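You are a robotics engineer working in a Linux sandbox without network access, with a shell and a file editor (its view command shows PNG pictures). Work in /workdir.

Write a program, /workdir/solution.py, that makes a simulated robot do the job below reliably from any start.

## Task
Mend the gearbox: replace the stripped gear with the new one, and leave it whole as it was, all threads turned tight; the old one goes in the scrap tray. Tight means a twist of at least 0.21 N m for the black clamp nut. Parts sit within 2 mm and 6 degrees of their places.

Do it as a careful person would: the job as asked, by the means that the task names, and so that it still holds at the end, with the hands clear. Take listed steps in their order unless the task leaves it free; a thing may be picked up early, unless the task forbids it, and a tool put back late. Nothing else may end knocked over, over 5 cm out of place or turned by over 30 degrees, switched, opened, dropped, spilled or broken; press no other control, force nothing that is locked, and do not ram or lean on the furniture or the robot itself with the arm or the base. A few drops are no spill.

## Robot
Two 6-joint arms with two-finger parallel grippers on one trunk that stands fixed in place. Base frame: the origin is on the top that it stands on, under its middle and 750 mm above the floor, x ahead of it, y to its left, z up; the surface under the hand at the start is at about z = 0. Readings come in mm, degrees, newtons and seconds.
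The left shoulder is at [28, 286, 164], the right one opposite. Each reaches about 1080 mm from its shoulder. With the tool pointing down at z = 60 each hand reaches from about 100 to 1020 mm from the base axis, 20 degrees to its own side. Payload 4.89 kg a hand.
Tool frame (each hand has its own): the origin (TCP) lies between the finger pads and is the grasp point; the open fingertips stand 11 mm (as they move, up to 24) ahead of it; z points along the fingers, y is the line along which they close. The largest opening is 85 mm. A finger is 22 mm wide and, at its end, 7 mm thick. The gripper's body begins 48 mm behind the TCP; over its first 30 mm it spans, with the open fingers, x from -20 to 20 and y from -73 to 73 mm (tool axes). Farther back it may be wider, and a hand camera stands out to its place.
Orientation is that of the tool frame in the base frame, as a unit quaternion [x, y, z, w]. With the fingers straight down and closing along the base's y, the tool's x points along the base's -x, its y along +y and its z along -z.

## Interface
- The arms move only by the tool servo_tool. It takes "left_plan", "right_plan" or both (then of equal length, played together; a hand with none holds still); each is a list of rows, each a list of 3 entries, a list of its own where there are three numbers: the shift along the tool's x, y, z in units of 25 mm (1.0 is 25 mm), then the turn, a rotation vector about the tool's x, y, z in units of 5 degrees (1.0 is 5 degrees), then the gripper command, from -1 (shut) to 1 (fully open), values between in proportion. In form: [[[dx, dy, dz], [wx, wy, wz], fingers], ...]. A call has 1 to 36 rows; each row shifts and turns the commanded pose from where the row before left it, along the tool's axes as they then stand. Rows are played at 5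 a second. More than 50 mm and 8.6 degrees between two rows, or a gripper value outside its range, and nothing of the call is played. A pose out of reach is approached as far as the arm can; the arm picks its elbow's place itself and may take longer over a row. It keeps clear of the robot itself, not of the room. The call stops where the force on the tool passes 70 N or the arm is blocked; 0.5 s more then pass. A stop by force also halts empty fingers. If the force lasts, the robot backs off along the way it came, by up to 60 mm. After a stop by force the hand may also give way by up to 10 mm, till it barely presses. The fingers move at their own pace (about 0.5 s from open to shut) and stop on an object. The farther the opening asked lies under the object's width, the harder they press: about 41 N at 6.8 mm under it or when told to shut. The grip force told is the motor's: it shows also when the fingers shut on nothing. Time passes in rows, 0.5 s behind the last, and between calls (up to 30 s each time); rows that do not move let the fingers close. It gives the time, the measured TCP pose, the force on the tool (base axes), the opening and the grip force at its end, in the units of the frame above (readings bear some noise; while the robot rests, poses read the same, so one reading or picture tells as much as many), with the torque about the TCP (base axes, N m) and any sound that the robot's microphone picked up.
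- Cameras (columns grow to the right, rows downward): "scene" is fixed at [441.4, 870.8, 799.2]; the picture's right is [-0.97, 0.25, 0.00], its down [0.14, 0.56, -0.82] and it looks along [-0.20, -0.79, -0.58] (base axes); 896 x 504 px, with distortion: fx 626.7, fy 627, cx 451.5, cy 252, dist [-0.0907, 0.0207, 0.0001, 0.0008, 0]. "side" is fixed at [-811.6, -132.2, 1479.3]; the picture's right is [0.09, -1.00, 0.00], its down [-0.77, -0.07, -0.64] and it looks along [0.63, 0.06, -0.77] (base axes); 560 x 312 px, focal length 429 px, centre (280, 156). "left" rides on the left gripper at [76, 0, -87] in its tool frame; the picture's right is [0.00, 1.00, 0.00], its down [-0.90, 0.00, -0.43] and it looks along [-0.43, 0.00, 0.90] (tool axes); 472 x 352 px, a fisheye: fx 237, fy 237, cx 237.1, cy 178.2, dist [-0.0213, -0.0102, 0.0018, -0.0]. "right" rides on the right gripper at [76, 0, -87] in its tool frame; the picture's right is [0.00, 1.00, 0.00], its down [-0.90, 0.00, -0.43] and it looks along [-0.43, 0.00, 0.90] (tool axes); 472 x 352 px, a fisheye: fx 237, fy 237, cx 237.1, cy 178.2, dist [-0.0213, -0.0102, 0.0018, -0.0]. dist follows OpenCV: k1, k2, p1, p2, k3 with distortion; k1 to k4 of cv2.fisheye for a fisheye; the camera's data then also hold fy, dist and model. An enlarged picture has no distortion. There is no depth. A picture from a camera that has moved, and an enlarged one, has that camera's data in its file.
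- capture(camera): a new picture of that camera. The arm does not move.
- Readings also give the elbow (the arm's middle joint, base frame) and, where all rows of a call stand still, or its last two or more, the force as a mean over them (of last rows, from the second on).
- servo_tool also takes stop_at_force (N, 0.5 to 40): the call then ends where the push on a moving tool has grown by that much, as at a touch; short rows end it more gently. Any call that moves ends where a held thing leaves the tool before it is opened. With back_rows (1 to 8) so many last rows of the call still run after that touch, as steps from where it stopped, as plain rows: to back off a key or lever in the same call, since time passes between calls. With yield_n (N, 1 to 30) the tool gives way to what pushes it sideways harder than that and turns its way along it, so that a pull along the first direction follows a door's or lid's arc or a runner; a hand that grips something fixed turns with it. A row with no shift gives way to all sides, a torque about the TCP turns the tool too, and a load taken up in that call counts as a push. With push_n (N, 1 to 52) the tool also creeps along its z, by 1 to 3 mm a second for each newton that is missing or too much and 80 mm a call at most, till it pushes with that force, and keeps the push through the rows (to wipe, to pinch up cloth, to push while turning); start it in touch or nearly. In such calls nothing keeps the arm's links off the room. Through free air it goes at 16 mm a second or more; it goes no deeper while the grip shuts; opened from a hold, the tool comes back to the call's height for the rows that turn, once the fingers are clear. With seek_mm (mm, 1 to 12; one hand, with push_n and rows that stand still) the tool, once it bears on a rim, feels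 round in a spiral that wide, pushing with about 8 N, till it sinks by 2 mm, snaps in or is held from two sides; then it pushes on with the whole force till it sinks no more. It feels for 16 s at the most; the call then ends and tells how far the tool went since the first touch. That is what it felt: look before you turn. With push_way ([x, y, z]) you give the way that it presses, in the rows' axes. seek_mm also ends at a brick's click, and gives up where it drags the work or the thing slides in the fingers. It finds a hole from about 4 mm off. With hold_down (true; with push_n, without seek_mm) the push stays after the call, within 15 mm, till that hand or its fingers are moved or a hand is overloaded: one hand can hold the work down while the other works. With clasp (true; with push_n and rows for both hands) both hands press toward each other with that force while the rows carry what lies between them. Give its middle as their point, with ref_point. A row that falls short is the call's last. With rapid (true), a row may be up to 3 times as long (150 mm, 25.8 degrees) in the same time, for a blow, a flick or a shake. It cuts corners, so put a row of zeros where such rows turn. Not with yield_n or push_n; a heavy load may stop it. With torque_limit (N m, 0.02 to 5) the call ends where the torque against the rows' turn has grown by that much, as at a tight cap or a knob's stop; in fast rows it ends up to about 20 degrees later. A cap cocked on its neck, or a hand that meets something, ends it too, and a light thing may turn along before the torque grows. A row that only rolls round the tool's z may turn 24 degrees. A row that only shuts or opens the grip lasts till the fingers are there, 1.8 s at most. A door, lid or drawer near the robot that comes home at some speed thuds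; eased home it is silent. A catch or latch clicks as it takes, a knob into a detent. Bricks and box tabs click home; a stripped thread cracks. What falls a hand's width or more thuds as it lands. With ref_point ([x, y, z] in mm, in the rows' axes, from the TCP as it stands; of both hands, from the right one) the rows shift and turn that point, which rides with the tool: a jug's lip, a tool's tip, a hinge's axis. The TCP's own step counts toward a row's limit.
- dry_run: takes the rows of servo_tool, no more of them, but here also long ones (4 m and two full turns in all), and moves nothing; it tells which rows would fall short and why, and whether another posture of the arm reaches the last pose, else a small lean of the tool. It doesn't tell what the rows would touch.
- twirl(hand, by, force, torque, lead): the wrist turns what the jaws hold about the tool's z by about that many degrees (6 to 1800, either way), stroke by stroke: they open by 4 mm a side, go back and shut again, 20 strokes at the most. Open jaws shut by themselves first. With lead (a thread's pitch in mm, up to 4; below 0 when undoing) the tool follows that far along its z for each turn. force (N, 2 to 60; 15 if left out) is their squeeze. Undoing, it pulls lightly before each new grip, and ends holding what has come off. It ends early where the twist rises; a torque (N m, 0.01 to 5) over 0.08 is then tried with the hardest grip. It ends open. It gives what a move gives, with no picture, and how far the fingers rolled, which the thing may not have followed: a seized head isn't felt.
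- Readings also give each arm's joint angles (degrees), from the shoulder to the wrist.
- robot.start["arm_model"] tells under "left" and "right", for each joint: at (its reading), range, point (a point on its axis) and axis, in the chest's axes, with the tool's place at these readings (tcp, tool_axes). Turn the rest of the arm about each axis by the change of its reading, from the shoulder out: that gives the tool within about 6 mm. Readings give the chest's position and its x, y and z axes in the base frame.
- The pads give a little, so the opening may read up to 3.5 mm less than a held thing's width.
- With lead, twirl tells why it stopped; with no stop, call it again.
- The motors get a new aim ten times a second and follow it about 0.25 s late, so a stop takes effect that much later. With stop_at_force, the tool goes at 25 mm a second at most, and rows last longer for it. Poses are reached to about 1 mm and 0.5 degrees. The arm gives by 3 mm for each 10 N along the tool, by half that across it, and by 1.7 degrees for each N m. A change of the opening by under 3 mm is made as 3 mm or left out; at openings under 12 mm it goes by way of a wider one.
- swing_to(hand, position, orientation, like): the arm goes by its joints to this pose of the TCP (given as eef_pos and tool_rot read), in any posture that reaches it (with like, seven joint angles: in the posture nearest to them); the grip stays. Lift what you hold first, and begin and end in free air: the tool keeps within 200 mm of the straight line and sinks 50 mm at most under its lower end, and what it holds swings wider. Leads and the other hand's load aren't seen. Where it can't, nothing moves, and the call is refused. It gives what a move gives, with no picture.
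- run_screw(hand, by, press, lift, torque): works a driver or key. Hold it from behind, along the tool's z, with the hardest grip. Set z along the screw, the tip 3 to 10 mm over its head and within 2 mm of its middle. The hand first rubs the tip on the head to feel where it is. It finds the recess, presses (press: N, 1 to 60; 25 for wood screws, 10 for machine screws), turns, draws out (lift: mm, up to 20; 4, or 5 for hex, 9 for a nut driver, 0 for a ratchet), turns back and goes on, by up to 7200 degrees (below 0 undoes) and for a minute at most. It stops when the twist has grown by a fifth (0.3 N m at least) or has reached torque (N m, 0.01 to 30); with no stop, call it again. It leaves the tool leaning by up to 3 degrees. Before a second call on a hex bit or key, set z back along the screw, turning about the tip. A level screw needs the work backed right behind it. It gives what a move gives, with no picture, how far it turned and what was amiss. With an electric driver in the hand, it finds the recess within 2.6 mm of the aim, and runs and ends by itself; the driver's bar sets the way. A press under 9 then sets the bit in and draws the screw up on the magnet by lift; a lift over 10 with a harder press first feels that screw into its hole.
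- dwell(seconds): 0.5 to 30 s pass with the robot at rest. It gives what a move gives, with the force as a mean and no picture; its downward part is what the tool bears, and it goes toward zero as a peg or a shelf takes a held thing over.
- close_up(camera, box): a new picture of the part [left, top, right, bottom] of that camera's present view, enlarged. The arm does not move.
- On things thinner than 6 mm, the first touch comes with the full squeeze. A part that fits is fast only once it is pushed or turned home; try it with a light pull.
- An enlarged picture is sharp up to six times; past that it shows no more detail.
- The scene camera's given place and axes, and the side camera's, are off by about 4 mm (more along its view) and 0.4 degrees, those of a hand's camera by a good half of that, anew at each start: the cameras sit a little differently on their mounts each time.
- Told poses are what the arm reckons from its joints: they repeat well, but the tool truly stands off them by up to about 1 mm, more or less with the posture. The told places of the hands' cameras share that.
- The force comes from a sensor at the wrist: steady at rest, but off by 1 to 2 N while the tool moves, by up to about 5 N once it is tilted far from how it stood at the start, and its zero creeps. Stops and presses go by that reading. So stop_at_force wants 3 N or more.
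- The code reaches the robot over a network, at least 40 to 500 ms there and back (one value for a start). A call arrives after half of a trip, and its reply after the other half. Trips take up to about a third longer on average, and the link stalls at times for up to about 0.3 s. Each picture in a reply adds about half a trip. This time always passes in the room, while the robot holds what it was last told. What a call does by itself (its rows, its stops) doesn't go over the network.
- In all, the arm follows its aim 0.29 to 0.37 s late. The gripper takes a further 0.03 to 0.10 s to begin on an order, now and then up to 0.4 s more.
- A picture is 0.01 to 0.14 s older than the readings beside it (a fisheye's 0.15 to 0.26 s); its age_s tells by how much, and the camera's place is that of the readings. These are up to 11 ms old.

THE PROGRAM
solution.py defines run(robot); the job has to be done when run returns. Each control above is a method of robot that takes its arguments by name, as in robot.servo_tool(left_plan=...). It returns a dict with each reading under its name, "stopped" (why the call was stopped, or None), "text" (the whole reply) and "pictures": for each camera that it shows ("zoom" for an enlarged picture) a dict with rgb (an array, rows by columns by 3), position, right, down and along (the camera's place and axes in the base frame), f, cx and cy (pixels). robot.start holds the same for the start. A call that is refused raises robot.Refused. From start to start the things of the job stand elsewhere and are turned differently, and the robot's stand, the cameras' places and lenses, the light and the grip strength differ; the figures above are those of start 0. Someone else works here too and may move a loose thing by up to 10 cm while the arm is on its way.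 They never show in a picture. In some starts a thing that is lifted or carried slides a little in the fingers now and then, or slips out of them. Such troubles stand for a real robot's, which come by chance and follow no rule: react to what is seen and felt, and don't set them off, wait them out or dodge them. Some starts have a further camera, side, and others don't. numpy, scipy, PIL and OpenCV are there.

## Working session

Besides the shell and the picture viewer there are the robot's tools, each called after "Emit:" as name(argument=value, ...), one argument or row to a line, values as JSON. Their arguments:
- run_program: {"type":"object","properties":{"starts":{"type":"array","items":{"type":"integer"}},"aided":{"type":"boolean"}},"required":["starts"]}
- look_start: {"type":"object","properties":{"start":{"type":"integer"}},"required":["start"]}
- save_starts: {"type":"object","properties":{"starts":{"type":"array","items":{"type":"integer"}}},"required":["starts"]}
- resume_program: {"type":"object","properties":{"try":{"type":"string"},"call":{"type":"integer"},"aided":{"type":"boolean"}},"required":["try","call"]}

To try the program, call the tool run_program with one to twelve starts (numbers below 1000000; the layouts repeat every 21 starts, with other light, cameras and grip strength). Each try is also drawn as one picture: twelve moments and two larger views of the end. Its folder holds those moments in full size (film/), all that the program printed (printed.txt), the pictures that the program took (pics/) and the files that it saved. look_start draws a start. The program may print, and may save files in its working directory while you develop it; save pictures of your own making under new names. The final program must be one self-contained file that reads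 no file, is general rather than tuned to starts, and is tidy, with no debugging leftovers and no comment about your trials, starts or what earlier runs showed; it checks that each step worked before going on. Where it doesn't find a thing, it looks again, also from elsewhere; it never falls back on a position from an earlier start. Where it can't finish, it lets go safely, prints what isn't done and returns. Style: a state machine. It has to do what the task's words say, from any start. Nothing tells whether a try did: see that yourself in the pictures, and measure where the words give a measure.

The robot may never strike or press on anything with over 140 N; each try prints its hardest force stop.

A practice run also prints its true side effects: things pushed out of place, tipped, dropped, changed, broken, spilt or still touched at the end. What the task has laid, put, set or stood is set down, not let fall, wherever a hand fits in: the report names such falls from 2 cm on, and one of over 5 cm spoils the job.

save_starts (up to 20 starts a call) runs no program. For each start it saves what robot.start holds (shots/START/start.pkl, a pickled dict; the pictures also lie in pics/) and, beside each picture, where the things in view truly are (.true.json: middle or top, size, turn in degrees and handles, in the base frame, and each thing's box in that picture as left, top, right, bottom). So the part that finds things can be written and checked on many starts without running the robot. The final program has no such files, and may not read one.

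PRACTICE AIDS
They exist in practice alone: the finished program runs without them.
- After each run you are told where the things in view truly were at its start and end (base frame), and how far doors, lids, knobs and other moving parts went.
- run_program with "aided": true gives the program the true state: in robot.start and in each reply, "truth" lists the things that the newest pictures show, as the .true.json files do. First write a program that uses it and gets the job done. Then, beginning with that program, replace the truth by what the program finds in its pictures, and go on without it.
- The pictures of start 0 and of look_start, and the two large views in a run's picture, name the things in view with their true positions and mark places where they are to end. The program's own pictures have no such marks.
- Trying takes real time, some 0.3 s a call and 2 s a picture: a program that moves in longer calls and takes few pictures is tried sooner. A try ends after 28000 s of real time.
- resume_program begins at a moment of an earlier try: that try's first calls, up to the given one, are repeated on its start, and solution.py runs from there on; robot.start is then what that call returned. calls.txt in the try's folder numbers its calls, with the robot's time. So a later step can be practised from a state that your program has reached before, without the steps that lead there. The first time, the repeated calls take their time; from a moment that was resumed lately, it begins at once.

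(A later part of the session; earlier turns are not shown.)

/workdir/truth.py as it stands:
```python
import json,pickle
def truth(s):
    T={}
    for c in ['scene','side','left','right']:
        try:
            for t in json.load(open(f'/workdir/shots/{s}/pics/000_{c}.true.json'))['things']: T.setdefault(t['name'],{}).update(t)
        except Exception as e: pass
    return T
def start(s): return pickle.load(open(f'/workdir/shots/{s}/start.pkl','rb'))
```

```bash
cd /workdir && WHY=1 OMP_NUM_THREADS=1 timeout 500 python3 mock.py 12 2>&1 | cut -c1-200
```

```text
from (290.93 -133.40 152.00) yaw 82.00 tilt 150.00 [49.29] to (81.39 739.19 152.00) yaw -173.00 tilt 150.00 [129.7]
20 z152 firm -127 (156 9) slack -127 mast -89 other 98 short 167 el [483. 448. 200.]
20 z152 firm -127 (156 9) slack -127 mast -89 other 98 short 167 el [483. 448. 200.]
22 z152 firm -103 (156 9) slack -82 mast -83 other 96 short 164 el [489. 409. 203.]
22 z152 firm -147 (156 9) slack -147 mast 115 other 129 short 232 el [-329.  589.  135.]
32 z152 firm -35 (156 9) slack 149 mast 182 other 129 short 193 load [533. 523. 114.]
36 z152 firm -35 (156 9) slack 149 mast 182 other 129 short 194 load [563. 537. 113.]
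26 z200 firm -127 (156 9) slack -127 mast -83 other 102 short 127 el [477. 448. 240.]
28 z200 firm -110 (156 9) slack -82 mast -82 other 100 short 125 el [462. 288. 242.]
28 z200 firm -147 (156 9) slack -147 mast 125 other 123 short 183 el [-355.  532.  184.]
38 z200 firm -35 (156 9) slack 149 mast 182 other 123 short 146 load [512. 488. 161.]
42 z200 firm -35 (156 9) slack 149 mast 182 other 123 short 146 load [563. 537. 161.]
28 z260 firm -127 (156 9) slack -127 mast -86 other 111 short 107 el [-95.  30. 260.]
30 z260 firm -82 (156 9) slack -82 mast -76 other 110 short 100 el [-52.  23. 267.]
30 z260 firm -147 (156 9) slack -147 mast 126 other 118 short 132 el [-254.  706.  235.]
40 z260 firm -35 (156 9) slack 149 mast 181 other 118 short 86 load [512. 488. 221.]
44 z260 firm -35 (156 9) slack 149 mast 182 other 118 short 86 load [563. 537. 221.]
30 z330 firm -127 (156 9) slack -127 mast -89 other 110 short 58 el [-232.  147.  308.]
32 z330 firm -82 (156 9) slack -82 mast -75 other 110 short 50 el [ 13.  20. 317.]
32 z330 firm -147 (156 9) slack -147 mast 124 other 110 short 79 el [-246.  697.  288.]
42 z330 firm -35 (156 9) slack 149 mast 169 other 110 short 16 load [512. 488. 291.]
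46 z330 firm -35 (156 9) slack 149 mast 182 other 110 short 20 kn [637. 224. 379.]
34 z420 firm -127 (156 9) slack -127 mast -62 other 103 short 1 cam [-37. 725. 287.]
36 z420 firm -82 (156 9) slack -82 mast -46 other 103 short 1 cam [-37. 725. 287.]
Traceback (most recent call last):
  File "/workdir/mock.py", line 84, in travel
    try: tv(h,g)
         ~~^^^^^
  File "/workdir/src/g_plan.py", line 178, in travel
    raise Trouble(f"the {hand.name} arm found no free way")
dev.Trouble: the left arm found no free way

During handling of the above exception, another exception occurred:

Traceback (most recent call last):
  File "/workdir/mock.py", line 103, in <module>
    for n in map(int,sys.argv[1:]): go(n)
                                    ~~^^^
  File "/workdir/mock.py", line 94, in go
    t=time.time(); m.run()
                   ~~~~~^^
  File "/workdir/src/i_job.py", line 27, in run
    state = state()
  File "/workdir/src/i_job.py", line 364, in set_down
    self.planner.travel(hand, hovering(self.target @ inverse(hand.hold)))
    ~~~~~~~~~~~~~~~~~~~^^^^^^^^^^^^^^^^^^^^^^^^^^^^^^^^^^^^^^^^^^^^^^^^^^
  File "/workdir/mock.py", line 86, in travel
    if os.environ.get('WHY'): why(m.planner,h,g); sys.exit()
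                              ~~~^^^^^^^^^^^^^^^
  File "/workdir/dev.py", line 28, in why
    print(len(track),'z%d'%fine[:,2,3].max(),'firm %.0f (%.0f %.0f) slack %.0f mast %.0f other %.0f short %.0f'%(firm.min(),firm[0],firm[-1],P.slack.min(),gap(balls,MAST).min(),gap(balls,other).min(),
                                                                                                                                                                                                        
IndexError: index 73 is out of bounds for axis 1 with size 73
```

```bash
cd /workdir && ls && wc -l src/*.py && cat build.sh && cat mockall.sh
```

```text
__pycache__
build.sh
dbg.pkl
debug.py
dev.py
drops.pkl
drops.py
e1.py
e2.py
e3.py
e4.py
e5.py
e6.py
e7.py
e8.py
ed.py
fit0.py
fit1.py
idx.py
inject.py
kin0.py
lays.py
lib0.py
mock.py
mockall.sh
mont.py
mount2.pkl
overviews
pics
rep.py
room_show.py
runs
shots
solution.py
src
src_v1
src_v2
src_v3
src_v4
src_v5
st.sh
start0
sv.py
sv2.py
sv3.py
t1.py
t10.py
t11.py
t12.py
t13.py
t14.py
t15.py
t16.py
t17.py
t18.py
t19.py
t2.py
t20.py
t21.py
t22.py
t23.py
t24.py
t25.py
t3.py
t30.py
t31.py
t32.py
t33.out
t33.py
t34.py
t35.py
t36.py
t3b.py
t4.py
t5.py
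t6.py
t7.py
t8.py
t9.py
tp.pkl
tq.py
truth.py
v
x1.py
x2.py
x3.py
x4.py
x5.py
x6.py
x7.py
x8.py
x9.py
    87 src/a_geometry.py
    89 src/b_view.py
   282 src/c_edges.py
   288 src/d_things.py
    69 src/e_arm.py
   212 src/f_hand.py
   212 src/g_plan.py
   303 src/h_eyes.py
   533 src/i_job.py
  2075 total
#!/bin/bash
cd /workdir; if [ "$1" = final ]; then cat src/*.py > solution.py; else cat src/*.py debug.py > solution.py; fi; python3 -m py_compile solution.py && wc -l solution.py
#!/bin/bash
cd /workdir; export OMP_NUM_THREADS=1 OPENBLAS_NUM_THREADS=1
timeout 570 python3 mock.py 13 12 11 10 17 0 9 1 2 3 > /tmp/m1.txt 2>&1 &
timeout 570 python3 mock.py 4 5 6 7 8 14 15 16 18 19 20 > /tmp/m2.txt 2>&1; wait; cat /tmp/m1.txt /tmp/m2.txt | uniq -c | cut -c6-230
```

```bash
cd /workdir && cat src/g_plan.py
```

```text
# ---------------------------------------------------------------------------------------------- planning

HOVER_HEIGHT, HANDOVER_GAP, ARM_GAP = 152.0, 70.0, 22.0


def hovering(tool):
    return raised(tool, max(HOVER_HEIGHT - tool[2, 3], 0.0))


def stood_off(tool, by):
    """A hovering pose drawn back so that the camera looks past a held part."""
    return shift(*-by * unit(tool[:3, 0] * [1, 1, 0])) @ hovering(tool)


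class Planner:
    """Chooses poses and ways that keep the arms clear of each other, of the mast and of what is on the table.

    A pose has two margins: `firm` to the robot and the known things, which has to be positive, and `loose` to the
    space that was not seen free, which is only preferred.
    """

    def __init__(self, hands, room):
        self.hands, self.room, self.things = hands, room, list
        self.failed, self.bumps = [], []

    def other(self, hand):
        return next(other for other in self.hands if other is not hand)

    def rests(self, hand):
        """Poses high up in which an idle arm can wait."""
        poses = []
        for swing, reach in itertools.product(hand.side * np.array([15.0, 0.0, 35.0, -20.0]), (400, 320)):
            point = shoulder_of(hand.side) + reach * heading(swing) + 134 * heading(swing - 90 * hand.side)
            poses.append(pointing_down([*point[:2], 650], swing))
        return np.array(poses)[self.margins(hand, np.array(poses), hand.tips())[0] > 0]

    def margins(self, hand, tools, tips, travelling=True):
        """For each pose the firm margin (but for the other arm), each ball's loose margin, and the balls."""
        posture, tips = Posture(hand.side, tools), riding(tools, tips)
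        balls = np.hstack([posture.whole, tips])
        checked = balls if travelling else posture.whole
        firm = [posture.slack, gap(np.hstack([posture.end, tips]), posture.root) - ARM_GAP,
                gap(balls[:, posture.root.shape[1]:], MAST) - 6, gap(posture.root, MAST) + 15,
                (balls[..., 0] - balls[..., 3]).min(1) - self.room.back,
                (posture.end[..., 2] - posture.end[..., 3]).min(1) - 8]
        firm += [3 * ((thing.distance(checked[:, 3:, :3]) - checked[:, 3:, 3]).min(1) - 4) for thing in self.things()]
        firm += [length(tools[:, :3, 3] - point) - 60 for who, point in self.bumps if who is hand]
        behind = (posture.root[:, :5, 0] - posture.root[:, :5, 3]).min(1) - self.room.open_behind
        return np.min(firm, 0), np.column_stack([self.room.gaps(checked[:, posture.root.shape[1]:]), behind]), balls

    def costs(self, hand, options, tips, travelling=False):
        """Rates options, each a row of poses that the hand has to take. What can't be done costs without end."""
        options = np.asarray(options)
        shape = options.shape[:2]
        firm, loose, balls = self.margins(hand, options.reshape(-1, 4, 4), tips, travelling)
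        firm, loose = firm.reshape(shape).min(1), loose.min(1).reshape(shape)
        balls, other = balls.reshape(*shape, -1, 4)[firm > 0], self.other(hand)
        if len(balls):
            apart_by = [gap(balls, arm).min(1) - ARM_GAP for arm in other.body(self.rests(other))]
            firm[firm > 0] = np.minimum(firm[firm > 0], np.max(apart_by, 0))
        cost = np.maximum(30 - firm, 0) + (0.5 * np.maximum(20 - loose, 0) + 2 * np.maximum(5 - loose, 0)).sum(1)
        return np.where(firm > 0, cost + 100 * self.failures(hand, options).sum(1), np.inf)

    def failures(self, hand, tools):
        """How often the hand has come to grief at each of these poses."""
        return sum(((np.abs(tools - pose) < [0.25, 0.25, 0.1, 15]).all((-2, -1))
                    for who, pose in self.failed if who is hand), np.zeros(tools.shape[:-2]))

    def effort(self, hand, start, goals):
        """Roughly the seconds that it takes to get to each of the goals."""
        goals = np.asarray(goals)
        rolls = Posture(hand.side, goals).roll - hand.posture(start).roll
        return np.maximum(np.abs(rolls) / 40, length(goals[:, :3, 3] - start[:3, 3]) / 220)

    def retires(self, hand):
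        """Tries to take a hand up to a rest; tells whether it got there."""
        rests = sorted(self.rests(hand), key=lambda rest: self.failures(hand, rest))
        return any(self.gets_to(hand, rest) for rest in rests[:3])

    def make_way(self, hand, poses):
        """Sees that the other arm is clear of these poses. An empty hand that hems it in backs out first."""
        if not self.clears(hand, poses) and (hand.load or not self.retires(hand) or not self.clears(hand, poses)):
            self.failed.append((hand, poses[0]))
            raise Trouble(f"the {self.other(hand).name} arm cannot make way")

    def clears(self, hand, poses):
        """Tries to send the other arm to a rest that is out of the way of these poses; tells whether it is there."""
        other = self.other(hand)
        ends, way = hand.body(np.array([hand.aim, *poses])), hand.body(np.array(next(self.ways(hand, poses[0]))))
        rests = np.array([other.aim] * int(other.aim[2, 3] > 410) + list(self.rests(other)))
        room = [min(gap(ends, arm).min(), 70) + 0.2 * min(gap(way, arm).min(), 70) for arm in other.body(rests)]
        ranked = np.argsort(np.arange(len(rests)) + 20 * self.failures(other, rests) - room)
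        choices = [rests[index] for index in ranked[:4] if room[index] >= min(room[ranked[0]], 40)]
        return any(np.allclose(rest, other.aim, atol=1) or self.gets_to(other, rest) for rest in choices)

    def ways(self, hand, goal):
        """Tracks from the hand's aim to a goal, the lowest and shortest first."""
        shoulder = shoulder_of(hand.side)

        def lifted(pose, height):
            away = (carried(pose, -WRIST * UP) - shoulder) * [1, 1, 0]
            pull = max(length(away) - 90 - np.sqrt(790 ** 2 - (height + 80) ** 2), 0)
            return shift(*(height - pose[2, 3]) * UP - pull * unit(away)) @ pose

        def round_shoulder(start, end, bulge):
            swings = np.linspace(hand.posture(start).swing[0], hand.posture(end).swing[0], 5)
            frames = [upright(shoulder, swing) for swing in swings]
            first, last = (inverse(frames[k]) @ pose @ shift(z=-WRIST) for k, pose in ((0, start), (-1, end)))
            wrists = between(first, last, roll=hand.roll_between(start, end), count=4)
            return [frame @ shift(x=bulge) @ wrist @ shift(z=WRIST) for frame, wrist in zip(frames[1:-1], wrists)]

        yield hand.through(goal)
        ends = (hand.aim, goal)
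        heights = sorted({round(pose[2, 3]) for pose in ends} | {200, 260, 330, 420})
        for height in [height for height in heights if min(pose[2, 3] for pose in ends) - 1 < height < 500]:
            start, end = (pose if height < pose[2, 3] + 5 else lifted(pose, height) for pose in ends)
            middle = between(start, end, roll=hand.roll_between(start, end), count=2)[0]
            yield hand.through(start, end, goal)
            for bulge in (70, -70):
                yield hand.through(start, shift(x=bulge) @ middle, end, goal)
            for bulge in (0, 70):
                yield hand.through(start, *round_shoulder(start, end, bulge), end, goal)

    def shortfall(self, hand, track):
        """How much room a track lacks. It need not have more than there is at its ends."""
        firm, loose, balls = self.margins(hand, np.array([hand.aim, *subdivided(hand.aim, track, 16)]), hand.tips())
        firm = np.minimum(firm, gap(balls, self.other(hand).body()) - ARM_GAP)
        lack = np.maximum(2 * (min(0, firm[0] - 1, firm[-1] - 1) - firm),
                          (np.minimum(12, loose[[0, -1]].min(0) - 3) - loose).max(1))
        return np.linalg.norm(np.maximum(lack, 0), 4)

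    def eased(self, hand, track):
        """Bends a track here and there for as long as that gives it more room; gives its shortfall and the track."""
        least, chance = self.shortfall(hand, track), np.random.default_rng(len(self.failed))
        along = np.arange(1, len(track) + 1) / len(track)
        for _ in range(120):
            bump = np.sqrt(along * (1 - along)) * np.exp(-((along - chance.random()) / chance.uniform(0.1, 0.5)) ** 2)
            push = chance.normal(0, [30, 30, 30, 15]) * chance.uniform(0.3, 2)
            bent = [shift(*share * push[:3]) @ pose @ turn(z=share * push[3]) for share, pose in zip(bump, track)]
            shortfall = self.shortfall(hand, bent)
            if shortfall < least:
                least, track = shortfall, bent
            if not least:
                break
        return least, subdivided(hand.aim, track, 49)

    def free_way(self, hand, goal):
        """A track to the goal that the arm can follow. A little less room will do once other plans have failed."""
        tight = []
        for track in self.ways(hand, goal):
            shortfall = self.shortfall(hand, track)
            if shortfall:
                tight.append((shortfall, track))
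            elif hand.can_follow(track):
                return track
        best, allowed = None, min(8 + 3 * len(self.failed), 35)
        for _, track in sorted(tight, key=lambda entry: entry[0])[:4]:
            shortfall, track = self.eased(hand, track)
            if shortfall < allowed and hand.can_follow(track):
                best, allowed = track, shortfall
            if not allowed:
                break
        return best

    def gets_to(self, hand, goal):
        """Tries to take a hand to a pose in free air; tells whether it got there."""
        start, track = hand.aim, self.free_way(hand, goal)
        if track and not hand.follow(track + track[-1:]):
            return True
        if track:
            self.bumps.append((hand, hand.aim[:3, 3]))
            hand.retrace([start, *track])
        self.failed += [(hand, goal), (self.other(hand), self.other(hand).aim)]
        return False

    def travel(self, hand, goal):
        if not self.gets_to(hand, goal):
            raise Trouble(f"the {hand.name} arm found no free way")

    def meeting(self, giver, grasps):
        """A pose in the air for the giver's load, and the grasp by which the other hand can take it there."""
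        taker = self.other(giver)
        places = itertools.product((200, 280, 360), (-80, 0, 80), (220, 380), range(0, 360, 30), range(0, 360, 90))
        options = [(upright(point, yaw) @ turn(y=90) @ turn(z=roll), grasp)
                   for *point, yaw, roll in places for grasp in grasps]
        giving = np.array([pose @ inverse(giver.hold) for pose, _ in options])
        taking = np.array([pose @ grasp.tool for pose, grasp in options])
        firm = gap(Posture(giver.side, giving).whole, Posture(taker.side, taking).whole) - 50
        costs = 0.05 * giving[:, 2, 3]
        for (hand, tools), back in itertools.product(((giver, giving), (taker, taking)), (0, HANDOVER_GAP)):
            tools = tools @ shift(z=-back)
            margin, loose, _ = self.margins(hand, tools, hand.tips())
            firm = np.minimum(firm, margin)
            costs += np.maximum(30 - loose.min(1), 0) + 100 * self.failures(hand, tools)
        if firm.max() <= 0:
            raise Trouble("the hands have no room to meet")
        return options[np.where(firm > 0, costs + np.maximum(80 - firm, 0), np.inf).argmin()]

    def roll_range(self, hand, tool):
        """The widest span of wrist angles through which the hand can roll at a pose."""
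        rolls = np.linspace(3 - ROLL_LIMIT, ROLL_LIMIT - 3, 45)
        tools = np.array([tool @ turn(z=roll) for roll in rolls - hand.posture(tool).roll])
        firm, loose, balls = self.margins(hand, tools, finger_balls(40), travelling=False)
        free = np.minimum(firm, gap(balls, self.other(hand).body()) - ARM_GAP) > 0
        for needed in (8, -10, -np.inf):
            spans = ndimage.label(free & (loose.min(1) > needed))[0]
            span = rolls[spans == 1 + np.bincount(spans, minlength=2)[1:].argmax()]
            if len(span) > 14 or (len(span) > 4 and needed == -np.inf):
                return span[0], span[-1]
        raise Trouble(f"the {hand.name} hand has no room to turn")
```

```bash
cd /workdir && cat src/i_job.py
```

```text
# ---------------------------------------------------------------------------------------------- the job

SNUG, TIGHT, TIGHT_ENOUGH = 0.12, 0.30, 0.25
THREAD_LENGTH, MOST_TURNS = 5.8, 12
STEEPEST_LEAN, TIPPED, RELAY_COST = 45, 8, 150.0
MOST_SETBACKS_IN_A_ROW, MOST_STEPS = 10, 400


class Mender:
    """The state machine. Each state is a method that checks its own result and returns the next state."""

    def __init__(self, robot):
        self.robot, self.hands = robot, [Hand(robot, "left"), Hand(robot, "right")]
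        self.bench, self.room = Bench(), Room()
        self.planner = Planner(self.hands, self.room)
        self.eyes = Eyes(self.bench, self.room, self.planner)
        self.hand = self.hands[0]
        self.part = self.goal = self.grasp = self.target = self.taker = self.missing = None
        self.surveyed = self.giving_up = False
        self.nut_height = self.nut_twist = 0.0
        self.setbacks = self.seating_tries = 0

    def run(self):
        state, steps_left = self.survey, MOST_STEPS
        while state and steps_left:
            try:
                state = state()
            except (Trouble, self.robot.Refused) as trouble:
                print(f"{state.__name__}: {trouble}")
                self.missing = getattr(trouble, "thing", self.missing)
                self.setbacks += 1
                state = self.recover
            steps_left -= 1
            if self.setbacks >= MOST_SETBACKS_IN_A_ROW or steps_left < 15:
                self.giving_up, steps_left = True, min(steps_left, 15)
        self.leave_off()

    # ---- getting to know the table

    def survey(self):
        """Looks over the table from high above; after a setback from other places."""
        for hand in self.hands:
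            hand.move(raised(hand.aim, max(420 - hand.aim[2, 3], 0)))
        aside = 35 * (self.setbacks % 5)
        for hand in sorted(self.hands, key=lambda hand: hand.side * hand.aim[1, 3]):
            for x, y, yaw in ((470, 200 + aside, 90), (300 + aside, 130, 0), (300 + aside, 350 + aside, 0)):
                tool = pointing_down([x, y * hand.side, 440], yaw * hand.side, 25)
                self.planner.make_way(hand, [tool])
                self.planner.travel(hand, tool)
                self.eyes.overlook(hand)
        return self.identify

    def identify(self):
        """Picks the things of the job out of the overviews and takes a closer look at them."""
        bench, eyes = self.bench, self.eyes
        scrap = red_tray(eyes.overviews, [300, 0], (380, 900))
        if scrap is None:
            raise Trouble("the scrap tray is not to be seen")
        cases, trays = eyes.guesses(bench.case), eyes.guesses(bench.spares)[:3 + 2 * self.setbacks]
        bench.scrap.pose, bench.spares.pose = scrap, trays[0]
        bench.move_case(cases[0])
        self.planner.things = bench.standing
        self.room.update(bench.standing())
        for tray in trays:
            if eyes.find(bench.new, raised(tray, bench.TRAY_FLOOR), tries=2):
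                bench.spares.pose, bench.new.place = tray, "table"
                break
        else:
            raise Trouble("the new gear is not to be seen")
        if not any(eyes.find(bench.case, guess) for guess in cases):
            raise Trouble("the gearbox is not to be seen")
        self.room.update(bench.standing())
        self.surveyed, self.setbacks = True, 0
        return self.choose

    def search(self):
        """Finds a thing again that was moved or has fallen."""
        thing, bench, eyes = self.missing, self.bench, self.eyes
        if not isinstance(thing, Part):
            found = eyes.find(thing, thing.pose)
        else:
            stood_upright = thing.place in ("table", "scrap") and self.setbacks < 3
            thing.place = "lost"
            aside = 170 * heading(100.0 * self.setbacks) * (self.setbacks > 3)
            found = (stood_upright and eyes.find(thing, thing.pose, 2)) or eyes.seek(thing, thing.pose[:3, 3] + aside)
            if found:
                bench.sort_in(thing)
        if not found:
            raise Trouble(f"the {thing.name} is not to be seen")
        self.missing = None
        return self.choose

    # ---- deciding

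    def choose(self):
        """Picks the next part to move and where it goes."""
        bench = self.bench
        astray = [part for part in bench.parts if part.place in ("lost", "askew")]
        if self.giving_up or not self.undone():
            return self.withdraw
        if self.missing:
            return self.search
        if astray:
            self.part, self.goal = astray[-1], "table"
            if self.part.place == "lost":
                self.missing = self.part
                return self.search
        elif bench.old.place == "scrap":
            self.part = next((part for part in bench.parts[2:] if part.place != "case"), bench.nut)
            self.goal = "case"
        else:
            self.part = bench.inside()[-1] if bench.old.place == "case" else bench.old
            self.goal = "scrap" if self.part is bench.old else "table"
        return self.approach

    def undone(self):
        bench = self.bench
        return ([f"the {bench.old.name} is not in the scrap tray"] * (bench.old.place != "scrap")
                + [f"the {part.name} is not in its place" for part in bench.parts[2:] if part.place != "case"]
                + ["the clamp nut has not been tightened"] * (self.nut_twist < TIGHT_ENOUGH))

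    def targets(self):
        """The poses in which the part may end."""
        if self.goal == "case":
            return self.bench.seats(self.part)
        spots = [(0, 0)] + [(x, y) for x in (-20, 20) for y in (-12, 12)]
        return [self.bench.scrap.pose @ upright([x, y, self.bench.TRAY_FLOOR], yaw)
                for x, y in spots for yaw in range(0, 360, 60)]

    def stations(self, tool):
        """The poses that a hand passes to put a part down."""
        return [stood_off(tool, self.part.stand_off)] * (self.goal == "case") + [hovering(tool), tool]

    def delivery(self, hand, grasp):
        """The cost of bringing the part straight to its goal by this grasp."""
        part, planner = self.part, self.planner
        if self.goal == "table":
            return 0.0
        if self.goal == "case" and abs(grasp.lean) > part.most_lean:
            return np.inf
        ends = np.array([self.stations(target @ grasp.tool) for target in self.targets()])
        costs = planner.costs(hand, ends, finger_balls(part.width + 14))
        return (costs + planner.effort(hand, part.pose @ grasp.tool, ends[:, -1])).min()

    def relay(self):
        """The cost of bringing the part to its goal by way of the table, and the hand that takes it on from there."""
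        part = self.part
        yaws = part.grasp_yaws[::1 if part is self.bench.cover else 5]
        grasps = [part.grasp(yaw, lean) for yaw in yaws for lean in range(-STEEPEST_LEAN, STEEPEST_LEAN + 1, 15)]
        costs = [min(self.delivery(hand, grasp) for grasp in grasps) for hand in self.hands]
        return RELAY_COST * (1 + 2 * part.relays) + min(costs), self.hands[np.argmin(costs)]

    def drawbacks(self, grasps):
        """Rates grasps: the best come straight down, across the cover, and with room for the fingers."""
        part, clutter, costs = self.part, self.bench.clutter(self.part), []
        for grasp in grasps:
            tool = part.pose @ grasp.tool
            cramped = 0 if part.place == "case" else max(3 - finger_room(tool, grasp.width, clutter), 0)
            lengthwise = abs(grasp.tool[0, 0]) if part is self.bench.cover else 0
            costs.append(1.5 * abs(grasp.lean) + 180 - tilt_of(tool) + 10 * lengthwise + 40 * cramped)
        return np.array(costs)

    def plan(self, hands):
        """Chooses the hand and its grasp. Where no hand reaches both ends, the part goes by way of the table."""
        part, planner = self.part, self.planner
        grasps = part.grasps(part.most_lean if part.place == "case" else STEEPEST_LEAN)
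        if not grasps:
            raise Trouble(f"the {part.name} cannot be taken as it lies")
        tools = np.array([part.pose @ grasp.tool for grasp in grasps])
        drawbacks, relay, least = self.drawbacks(grasps), self.relay(), np.inf
        for hand in hands:
            costs = drawbacks + planner.costs(hand, [[tool, hovering(tool)] for tool in tools], finger_balls(50))
            costs += planner.effort(hand, hand.aim, tools) + 12 * (not hand.calibrated) + 4 * (hand.aim[2, 3] > 400)
            if self.goal == "table" and len(hands) > 1:
                places, place_costs = self.parking_places(part, part.pose)
                costs += (place_costs + self.access(hand, places)).min()
            for index in np.argsort(costs):
                if costs[index] >= least:
                    break
                direct = self.delivery(hand, grasps[index])
                cost, taker = (direct, None) if direct < relay[0] else relay
                if costs[index] + cost < least:
                    least, self.hand, self.grasp, self.taker = costs[index] + cost, hand, grasps[index], taker
        if least == np.inf:
            raise Trouble(f"no hand reaches the {part.name}")
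        return part.pose @ self.grasp.tool

    # ---- taking a part

    def approach(self):
        """Hovers over the part and measures it."""
        tool = self.plan(self.hands)
        self.hand.spread = WIDE_OPEN
        self.planner.make_way(self.hand, [hovering(tool), tool])
        self.planner.travel(self.hand, hovering(tool))
        if self.part.place != "askew":
            self.eyes.sight(self.hand, self.part)
        return self.take

    def take(self):
        """Comes down around the part and shuts the fingers on it."""
        hand, part, bench = self.hand, self.part, self.bench
        tool = self.plan([hand])
        if apart(tool, hand.aim) > 6 or length(turn_of(inverse(tool) @ hand.aim)) > 8:
            self.planner.make_way(hand, [hovering(tool), tool])
            self.planner.travel(hand, hovering(tool))
        top = max(part.pose[2, 3] + part.size[2], {"case": 88, "askew": 100}.get(part.place, 0))
        way = unit(UP - tool[2, 1] * tool[:3, 1])
        clear = shift(*way * (top + 8 - part.pose[2, 3] - part.bite))
        hand.spread = self.grasp.width + 12
        hand.move(clear @ tool, 30)
        if part.place == "table":
            self.eyes.sight(hand, part)
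            tool = part.pose @ self.grasp.tool
        hand.settle(clear @ tool, (0.6, 0.6, 1.0))
        blocked = hand.feel(tool, 6, 5) and length((hand.tool - tool)[:3, 3]) > 2
        if blocked or not hand.grip(part, self.grasp.width):
            self.planner.failed.append((hand, tool))
            if self.setbacks > 1:
                part.place = "lost"
            raise Trouble(f"the fingers did not get hold of the {part.name}")
        self.seating_tries = 0
        if part is bench.nut and apart(part.pose, bench.seats(part)[0]) < 3:
            self.target, self.nut_twist, self.nut_height = bench.seats(part)[0], 0.0, part.pose[2, 3] - part.seat[2]
            return self.run_down if self.goal == "case" else self.unscrew
        return self.lift

    def thread_holds(self):
        """Pulls lightly at the nut."""
        return self.hand.feel(raised(self.hand.aim, 3), 3, 1)

    def turn_nut(self, roll, **options):
        """Rolls the wrist to an angle while following the thread. Tells whether the twist stopped it."""
        start = self.hand.posture().roll[0]
        stopped = self.hand.roll(roll - start, (roll - start) / 360, **options)
        self.nut_height -= (self.hand.posture().roll[0] - start) / 360
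        return stopped

    def regrip(self, roll):
        """Lets go of the nut and takes it again with the wrist at another angle. Gives the twist read in between."""
        hand, nut = self.hand, self.bench.nut
        height = nut.seat[2] + np.clip(self.nut_height, 0, THREAD_LENGTH) + nut.grasp(0).tool[2, 3]
        point = [*carried(hand.tool, PINCH * UP)[:2], height]
        hand.set_fingers(nut.width + 8)
        hand.roll(roll - hand.posture().roll[0])
        hand.settle(pointing_down(point, yaw_of(hand.aim) + 180), (0.7, 0.7, 1.2))
        idle = hand.twist
        hand.set_fingers(SHUT)
        return idle

    def unscrew(self):
        low, high = self.planner.roll_range(self.hand, self.hand.aim)
        while self.nut_height < MOST_TURNS:
            self.turn_nut(low)
            if not self.thread_holds():
                return self.lift
            self.regrip(high)
        raise Trouble("the nut does not come off")

    def lift(self):
        hand, part = self.hand, self.part
        if part.place == "table":
            hand.move(hovering(hand.aim), 25)
        elif not hand.draw_up(max(HOVER_HEIGHT, hand.aim[2, 3] + 20)):
            raise Trouble(f"the {part.name} is stuck")
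        part.place = "hand"
        return self.carry

    def carry(self):
        """Decides what becomes of the held part."""
        if self.hand.holds_by_foot and not self.giving_up:
            return self.hand_over
        if self.taker or self.missing or self.giving_up or self.seating_tries >= 3:
            self.goal = "table"
        return self.aim if self.goal == "case" else self.set_down

    def hand_over(self):
        """Passes a part that is held by its foot to the other hand, which takes it by its top."""
        giver, part, planner = self.hand, self.part, self.planner
        taker, back = planner.other(giver), shift(z=-HANDOVER_GAP)
        self.eyes.sight_load(giver)
        across = bearing(inverse(giver.hold)[:3, 1])
        yaws = sorted(part.grasp_yaws, key=lambda yaw: abs(wrap(yaw - across, 180)))[:2]
        taker.spread = part.width + 12
        pose, grasp = planner.meeting(giver, [part.grasp(yaw) for yaw in yaws])
        planner.make_way(giver, [pose @ inverse(giver.hold)])
        planner.travel(giver, pose @ inverse(giver.hold))
        self.eyes.sight_load(giver)
        part.pose = giver.tool @ giver.hold
        tool = part.pose @ grasp.tool
        planner.travel(taker, tool @ back)
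        blocked = taker.feel(tool, 5, 5) and length((taker.tool - tool)[:3, 3]) > 4
        if blocked or not taker.grip(part, grasp.width):
            taker.move(tool @ back, 15)
            raise Trouble(f"the {taker.name} hand did not get hold of the {part.name}")
        self.hand = taker
        giver.let_go()
        giver.move(giver.aim @ back, 15)
        return self.carry

    # ---- putting a part down

    def pick_target(self, targets, costs=0.0):
        """Of poses for the held part, the one that the hand gets to best."""
        hand = self.hand
        ends = np.array([self.stations(target @ inverse(hand.hold)) for target in targets])
        costs = costs + self.planner.costs(hand, ends, finger_balls(self.part.width + 14))
        costs += self.planner.effort(hand, hand.aim, ends[:, -1])
        if costs.min() == np.inf:
            self.goal = "table"
            raise Trouble(f"the {hand.name} hand reaches no place for the {self.part.name}")
        self.planner.make_way(hand, ends[costs.argmin()])
        return targets[costs.argmin()]

    def parking_places(self, part, here, taker=None):
        """Poses for a part on bare table, and their drawbacks. The best are near, roomy and behind nothing tall."""
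        spots = self.room.floor[::2, ::2].reshape(-1, 3)
        spots = spots[(self.room.bare_radius(spots) > 40) & (length(spots - here[:3, 3]) < 600) & (spots[:, 0] > 70)]
        yaws = yaw_of(here) + np.arange(0, 360, 30 if part is self.bench.cover else 90)
        poses = np.array([upright(spot, yaw) for spot in spots for yaw in yaws]).reshape(-1, 4, 4)
        footprint = riding(poses, np.vstack([part.balls(), [0, 0, 10, 38]]))
        room = np.min([self.room.bare_radius(footprint[..., :3])]
                      + [thing.level_distance(footprint[..., :3]) for thing in self.bench.standing()], 0)
        room = (room - footprint[..., 3]).min(1)
        costs = length(poses[:, :2, 3] - here[:2, 3]) / 35 + 0.4 * np.maximum(45 - room, 0) + 1e6 * (room < 10)
        lanes = rod(hovering(here)[:3, 3], poses[:, :3, 3] + HOVER_HEIGHT * UP, 85, 10)[:, 1:-1]
        costs += part.size[0] / 200 * np.clip(-self.room.gaps(lanes).min(1), 0, 50)
        if taker:
            distance = length((poses[:, :3, 3] - shoulder_of(taker.side))[:, :2])
            costs += 1e6 * ((distance < 270) | (distance > 850))
        best = [index for index in np.argsort(costs)[:120 * len(yaws)] if costs[index] < 1e6]
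        if not best:
            raise Trouble(f"there is no free place for the {part.name}")
        return poses[best], costs[best] + (self.access(taker, poses[best]) if taker else 0)

    def hindrance(self, poses):
        """How much a part at each of these poses is in the way of the cover, to its parking place or back from it."""
        cover, end = self.bench.cover, self.bench.cover.pose
        if cover.place == "case":
            places, costs = self.parking_places(cover, cover.pose)
            costs += np.min([self.access(hand, places) + self.access(hand, [cover.pose]) for hand in self.hands], 0)
            end = places[costs.argmin()]
        lane = np.linspace(self.bench.case.pose[:3, 3], carried(end, [cover.middle, 0, 0]), 12)
        return 0.25 * np.clip(150 - length(poses[:, None, :3, 3] - lane).min(1), 0, 60)

    def access(self, hand, poses):
        """What it costs a hand to reach straight down to each of these poses."""
        tools = [[pointing_down(pose[:3, 3] + height * UP) for height in (35, HOVER_HEIGHT)] for pose in poses]
        return np.minimum(self.planner.costs(hand, tools, finger_balls(50)), RELAY_COST)

    def set_down(self):
        """Lowers the held part onto the table or into the scrap tray until it stands."""
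        hand, part, bench = self.hand, self.part, self.bench
        if self.goal == "scrap":
            targets = self.targets()
            self.target = self.pick_target(targets, np.array([0.5 * apart(t, bench.scrap.pose) for t in targets]))
        else:
            places, costs = self.parking_places(part, hand.aim @ hand.hold, self.taker)
            if part is bench.nut:
                costs += self.hindrance(places)
            if hand.holds_by_foot:
                places = places @ shift(z=part.size[2]) @ turn(x=180)
            self.target = self.pick_target(places, costs)
        self.planner.travel(hand, hovering(self.target @ inverse(hand.hold)))
        if self.eyes.sight_load(hand) > TIPPED:
            return self.carry
        if self.goal == "scrap":
            self.eyes.sight_scrap_tray(hand, self.target)
        tool = self.target @ inverse(hand.hold)
        touched = hand.feel(raised(tool, 10), 5, 5) or hand.feel(raised(tool, -9), 4)
        if not touched or self.height() > min(7 + 4 * self.setbacks, 22):
            self.planner.failed += [(hand, tool)] * 2
            raise Trouble(f"the {part.name} did not come to stand where it should")
        return self.release

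    def release(self):
        """Lets go, draws back and sees that the part stands where it should."""
        hand, part = self.hand, self.part
        hand.let_go()
        part.pose, part.place, part.relays = self.target, self.goal, part.relays + bool(self.taker)
        hand.move(hovering(hand.aim), 30)
        hand.set_fingers(WIDE_OPEN)
        if hand.calibrated:
            self.eyes.sight(hand, part)
        elif not self.eyes.find(part, part.pose):
            raise Missing(part)
        self.setbacks = 0
        return self.choose

    # ---- building up

    def aim(self):
        """Measures the gearbox and the held part, and brings the part over its seat."""
        hand = self.hand
        target = self.pick_target(self.targets())
        self.planner.travel(hand, stood_off(target @ inverse(hand.hold), self.part.stand_off))
        if self.eyes.sight_load(hand) > TIPPED:
            return self.carry
        self.eyes.sight_case(hand)
        self.target = min(self.targets(), key=lambda seat: abs(wrap(yaw_of(seat) - yaw_of(target))))
        hand.move(hovering(self.target @ inverse(hand.hold)), 30)
        return self.seat

    def height(self):
        """How far the held part is above its target."""
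        return (self.hand.tool @ self.hand.hold)[2, 3] - self.target[2, 3]

    def sink(self):
        """Lowers the held part as far as it goes; where it catches on a shaft's edge, a firmer push follows."""
        hand = self.hand
        for _ in range(3):
            if not hand.feel(raised(hand.aim, -self.height() - 9), 5):
                raise Trouble(f"nothing was felt under the {self.part.name}")
            caught = self.height()
            if caught < 9:
                return
            hand.feel(raised(hand.aim, -5), 9, 1)
            if self.height() > caught - 1:
                return

    def seat(self):
        """Lowers the part onto its shaft, feeling for the hole and turning teeth into mesh where need be."""
        hand, part, bench = self.hand, self.part, self.bench
        self.seating_tries += 1
        entry = {bench.new: 87, bench.output: 90, bench.cover: 98, bench.nut: 87}[part] - part.seat[2]
        above = raised(self.target @ inverse(hand.hold), entry + 5)
        hand.feel(above, 6, 5)
        hand.settle(above)
        self.sink()
        if part is bench.nut:
            return self.catch_thread
        if self.height() > 13:
            hand.press([hand.aim] * 3, 6, seek_mm=3)
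            self.sink()
        for angle in (1, -2, 3, -4) if part is bench.cover else (4, -8, 12):
            if 4 < self.height() < 13:
                held = hand.aim @ hand.hold
                turns = np.linspace(0, angle, abs(angle) + 1)[1:]
                hand.press([held @ turn(z=by) @ inverse(hand.hold) for by in turns], 4)
        if 1.2 < self.height() <= 4:
            hand.press([hand.aim] * 2, 6)
        if self.height() > 4:
            raise Trouble(f"the {part.name} did not go home")
        return self.release

    def catch_thread(self):
        """Sees that the nut has taken its thread. Where it has tipped in the fingers, they take it anew."""
        hand, nut = self.hand, self.part
        if not self.thread_holds():
            hand.feel(raised(hand.aim, -8), 4)
            hand.press([hand.aim] * 3, 8, seek_mm=4)
            if not self.thread_holds():
                raise Trouble("the nut did not catch its thread")
        hand.follow([raised(hand.aim, -1)])
        nut.pose, nut.place, self.nut_height = self.target, "case", THREAD_LENGTH
        if tilt_of(hand.aim) < 177:
            self.regrip(hand.posture().roll[0])
        return self.run_down

    def run_down(self):
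        """Screws the nut down stroke by stroke until it feels snug."""
        low, high = self.planner.roll_range(self.hand, self.hand.aim)
        while self.nut_height > THREAD_LENGTH - MOST_TURNS:
            if self.turn_nut(high, torque_limit=SNUG):
                return self.tighten
            self.regrip(low)
        raise Trouble("the nut does not run down")

    def tighten(self):
        """Turns on in small steps until the wrist reads a twist well over the one asked for."""
        hand, twists = self.hand, []
        low, high = self.planner.roll_range(hand, hand.aim)
        idle = self.regrip(max(min(hand.posture().roll[0], high - 70), low))
        while len(twists) < 17:
            hand.roll(4)
            twists.append(hand.twist - idle)
            held = min(twists[-2:]) if len(twists) > 1 else 0.0
            levelled = np.median(twists[-5:]) if len(twists) > 9 else 0.0
            if held > TIGHT or levelled > TIGHT_ENOUGH:
                self.nut_twist = max(held, levelled)
                return self.release
            if len(twists) > 5 and np.median(twists[-3:]) < 0.7 * SNUG:
                return self.run_down
        raise Trouble("the nut does not get tight")

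    # ---- setbacks and ending

    def recover(self):
        """Gets the hand clear after a setback and takes up the work as the bench now stands."""
        hand = self.hand
        if self.setbacks > 1:
            self.planner.failed.append((hand, hand.aim))
        if hand.load and hand.load.place != "hand":
            hand.let_go()
        if not hand.draw_up(HOVER_HEIGHT) and hand.load:
            hand.load.pose, hand.load.place = hand.tool @ hand.hold, "lost"
            return self.recover
        if not hand.load:
            hand.set_fingers(WIDE_OPEN)
        if self.missing is self.bench.case:
            hand.calibrated = False
        if self.part and self.part.place == "askew":
            self.part.place = "lost"
        if hand.load:
            return self.carry
        if not self.surveyed and not self.giving_up:
            return self.survey
        return self.choose if self.setbacks % 2 else self.withdraw

    def withdraw(self):
        """Takes the hands up and out of the way, for a fresh start or for good."""
        for hand in self.hands:
            if hand.aim[2, 3] < 400:
                self.planner.clears(hand, self.planner.rests(hand)[:1])
                if not self.planner.retires(hand):
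                    raise Trouble(f"the {hand.name} arm found no way up")
        return self.choose if self.undone() and not self.giving_up else None

    def leave_off(self):
        """Puts down what a hand may still hold, and tells how the job stands."""
        for hand in self.hands:
            if hand.load:
                hand.feel(raised(hand.aim, -hand.aim[2, 3]), 4, 5)
                hand.let_go()
                hand.draw_up(HOVER_HEIGHT)
        if self.undone():
            print(f"Not done: {'; '.join(self.undone())}.")
        else:
            print(f"The gearbox is mended; its nut was turned to {self.nut_twist:.2f} N m.")


def run(robot):
    Mender(robot).run()
```

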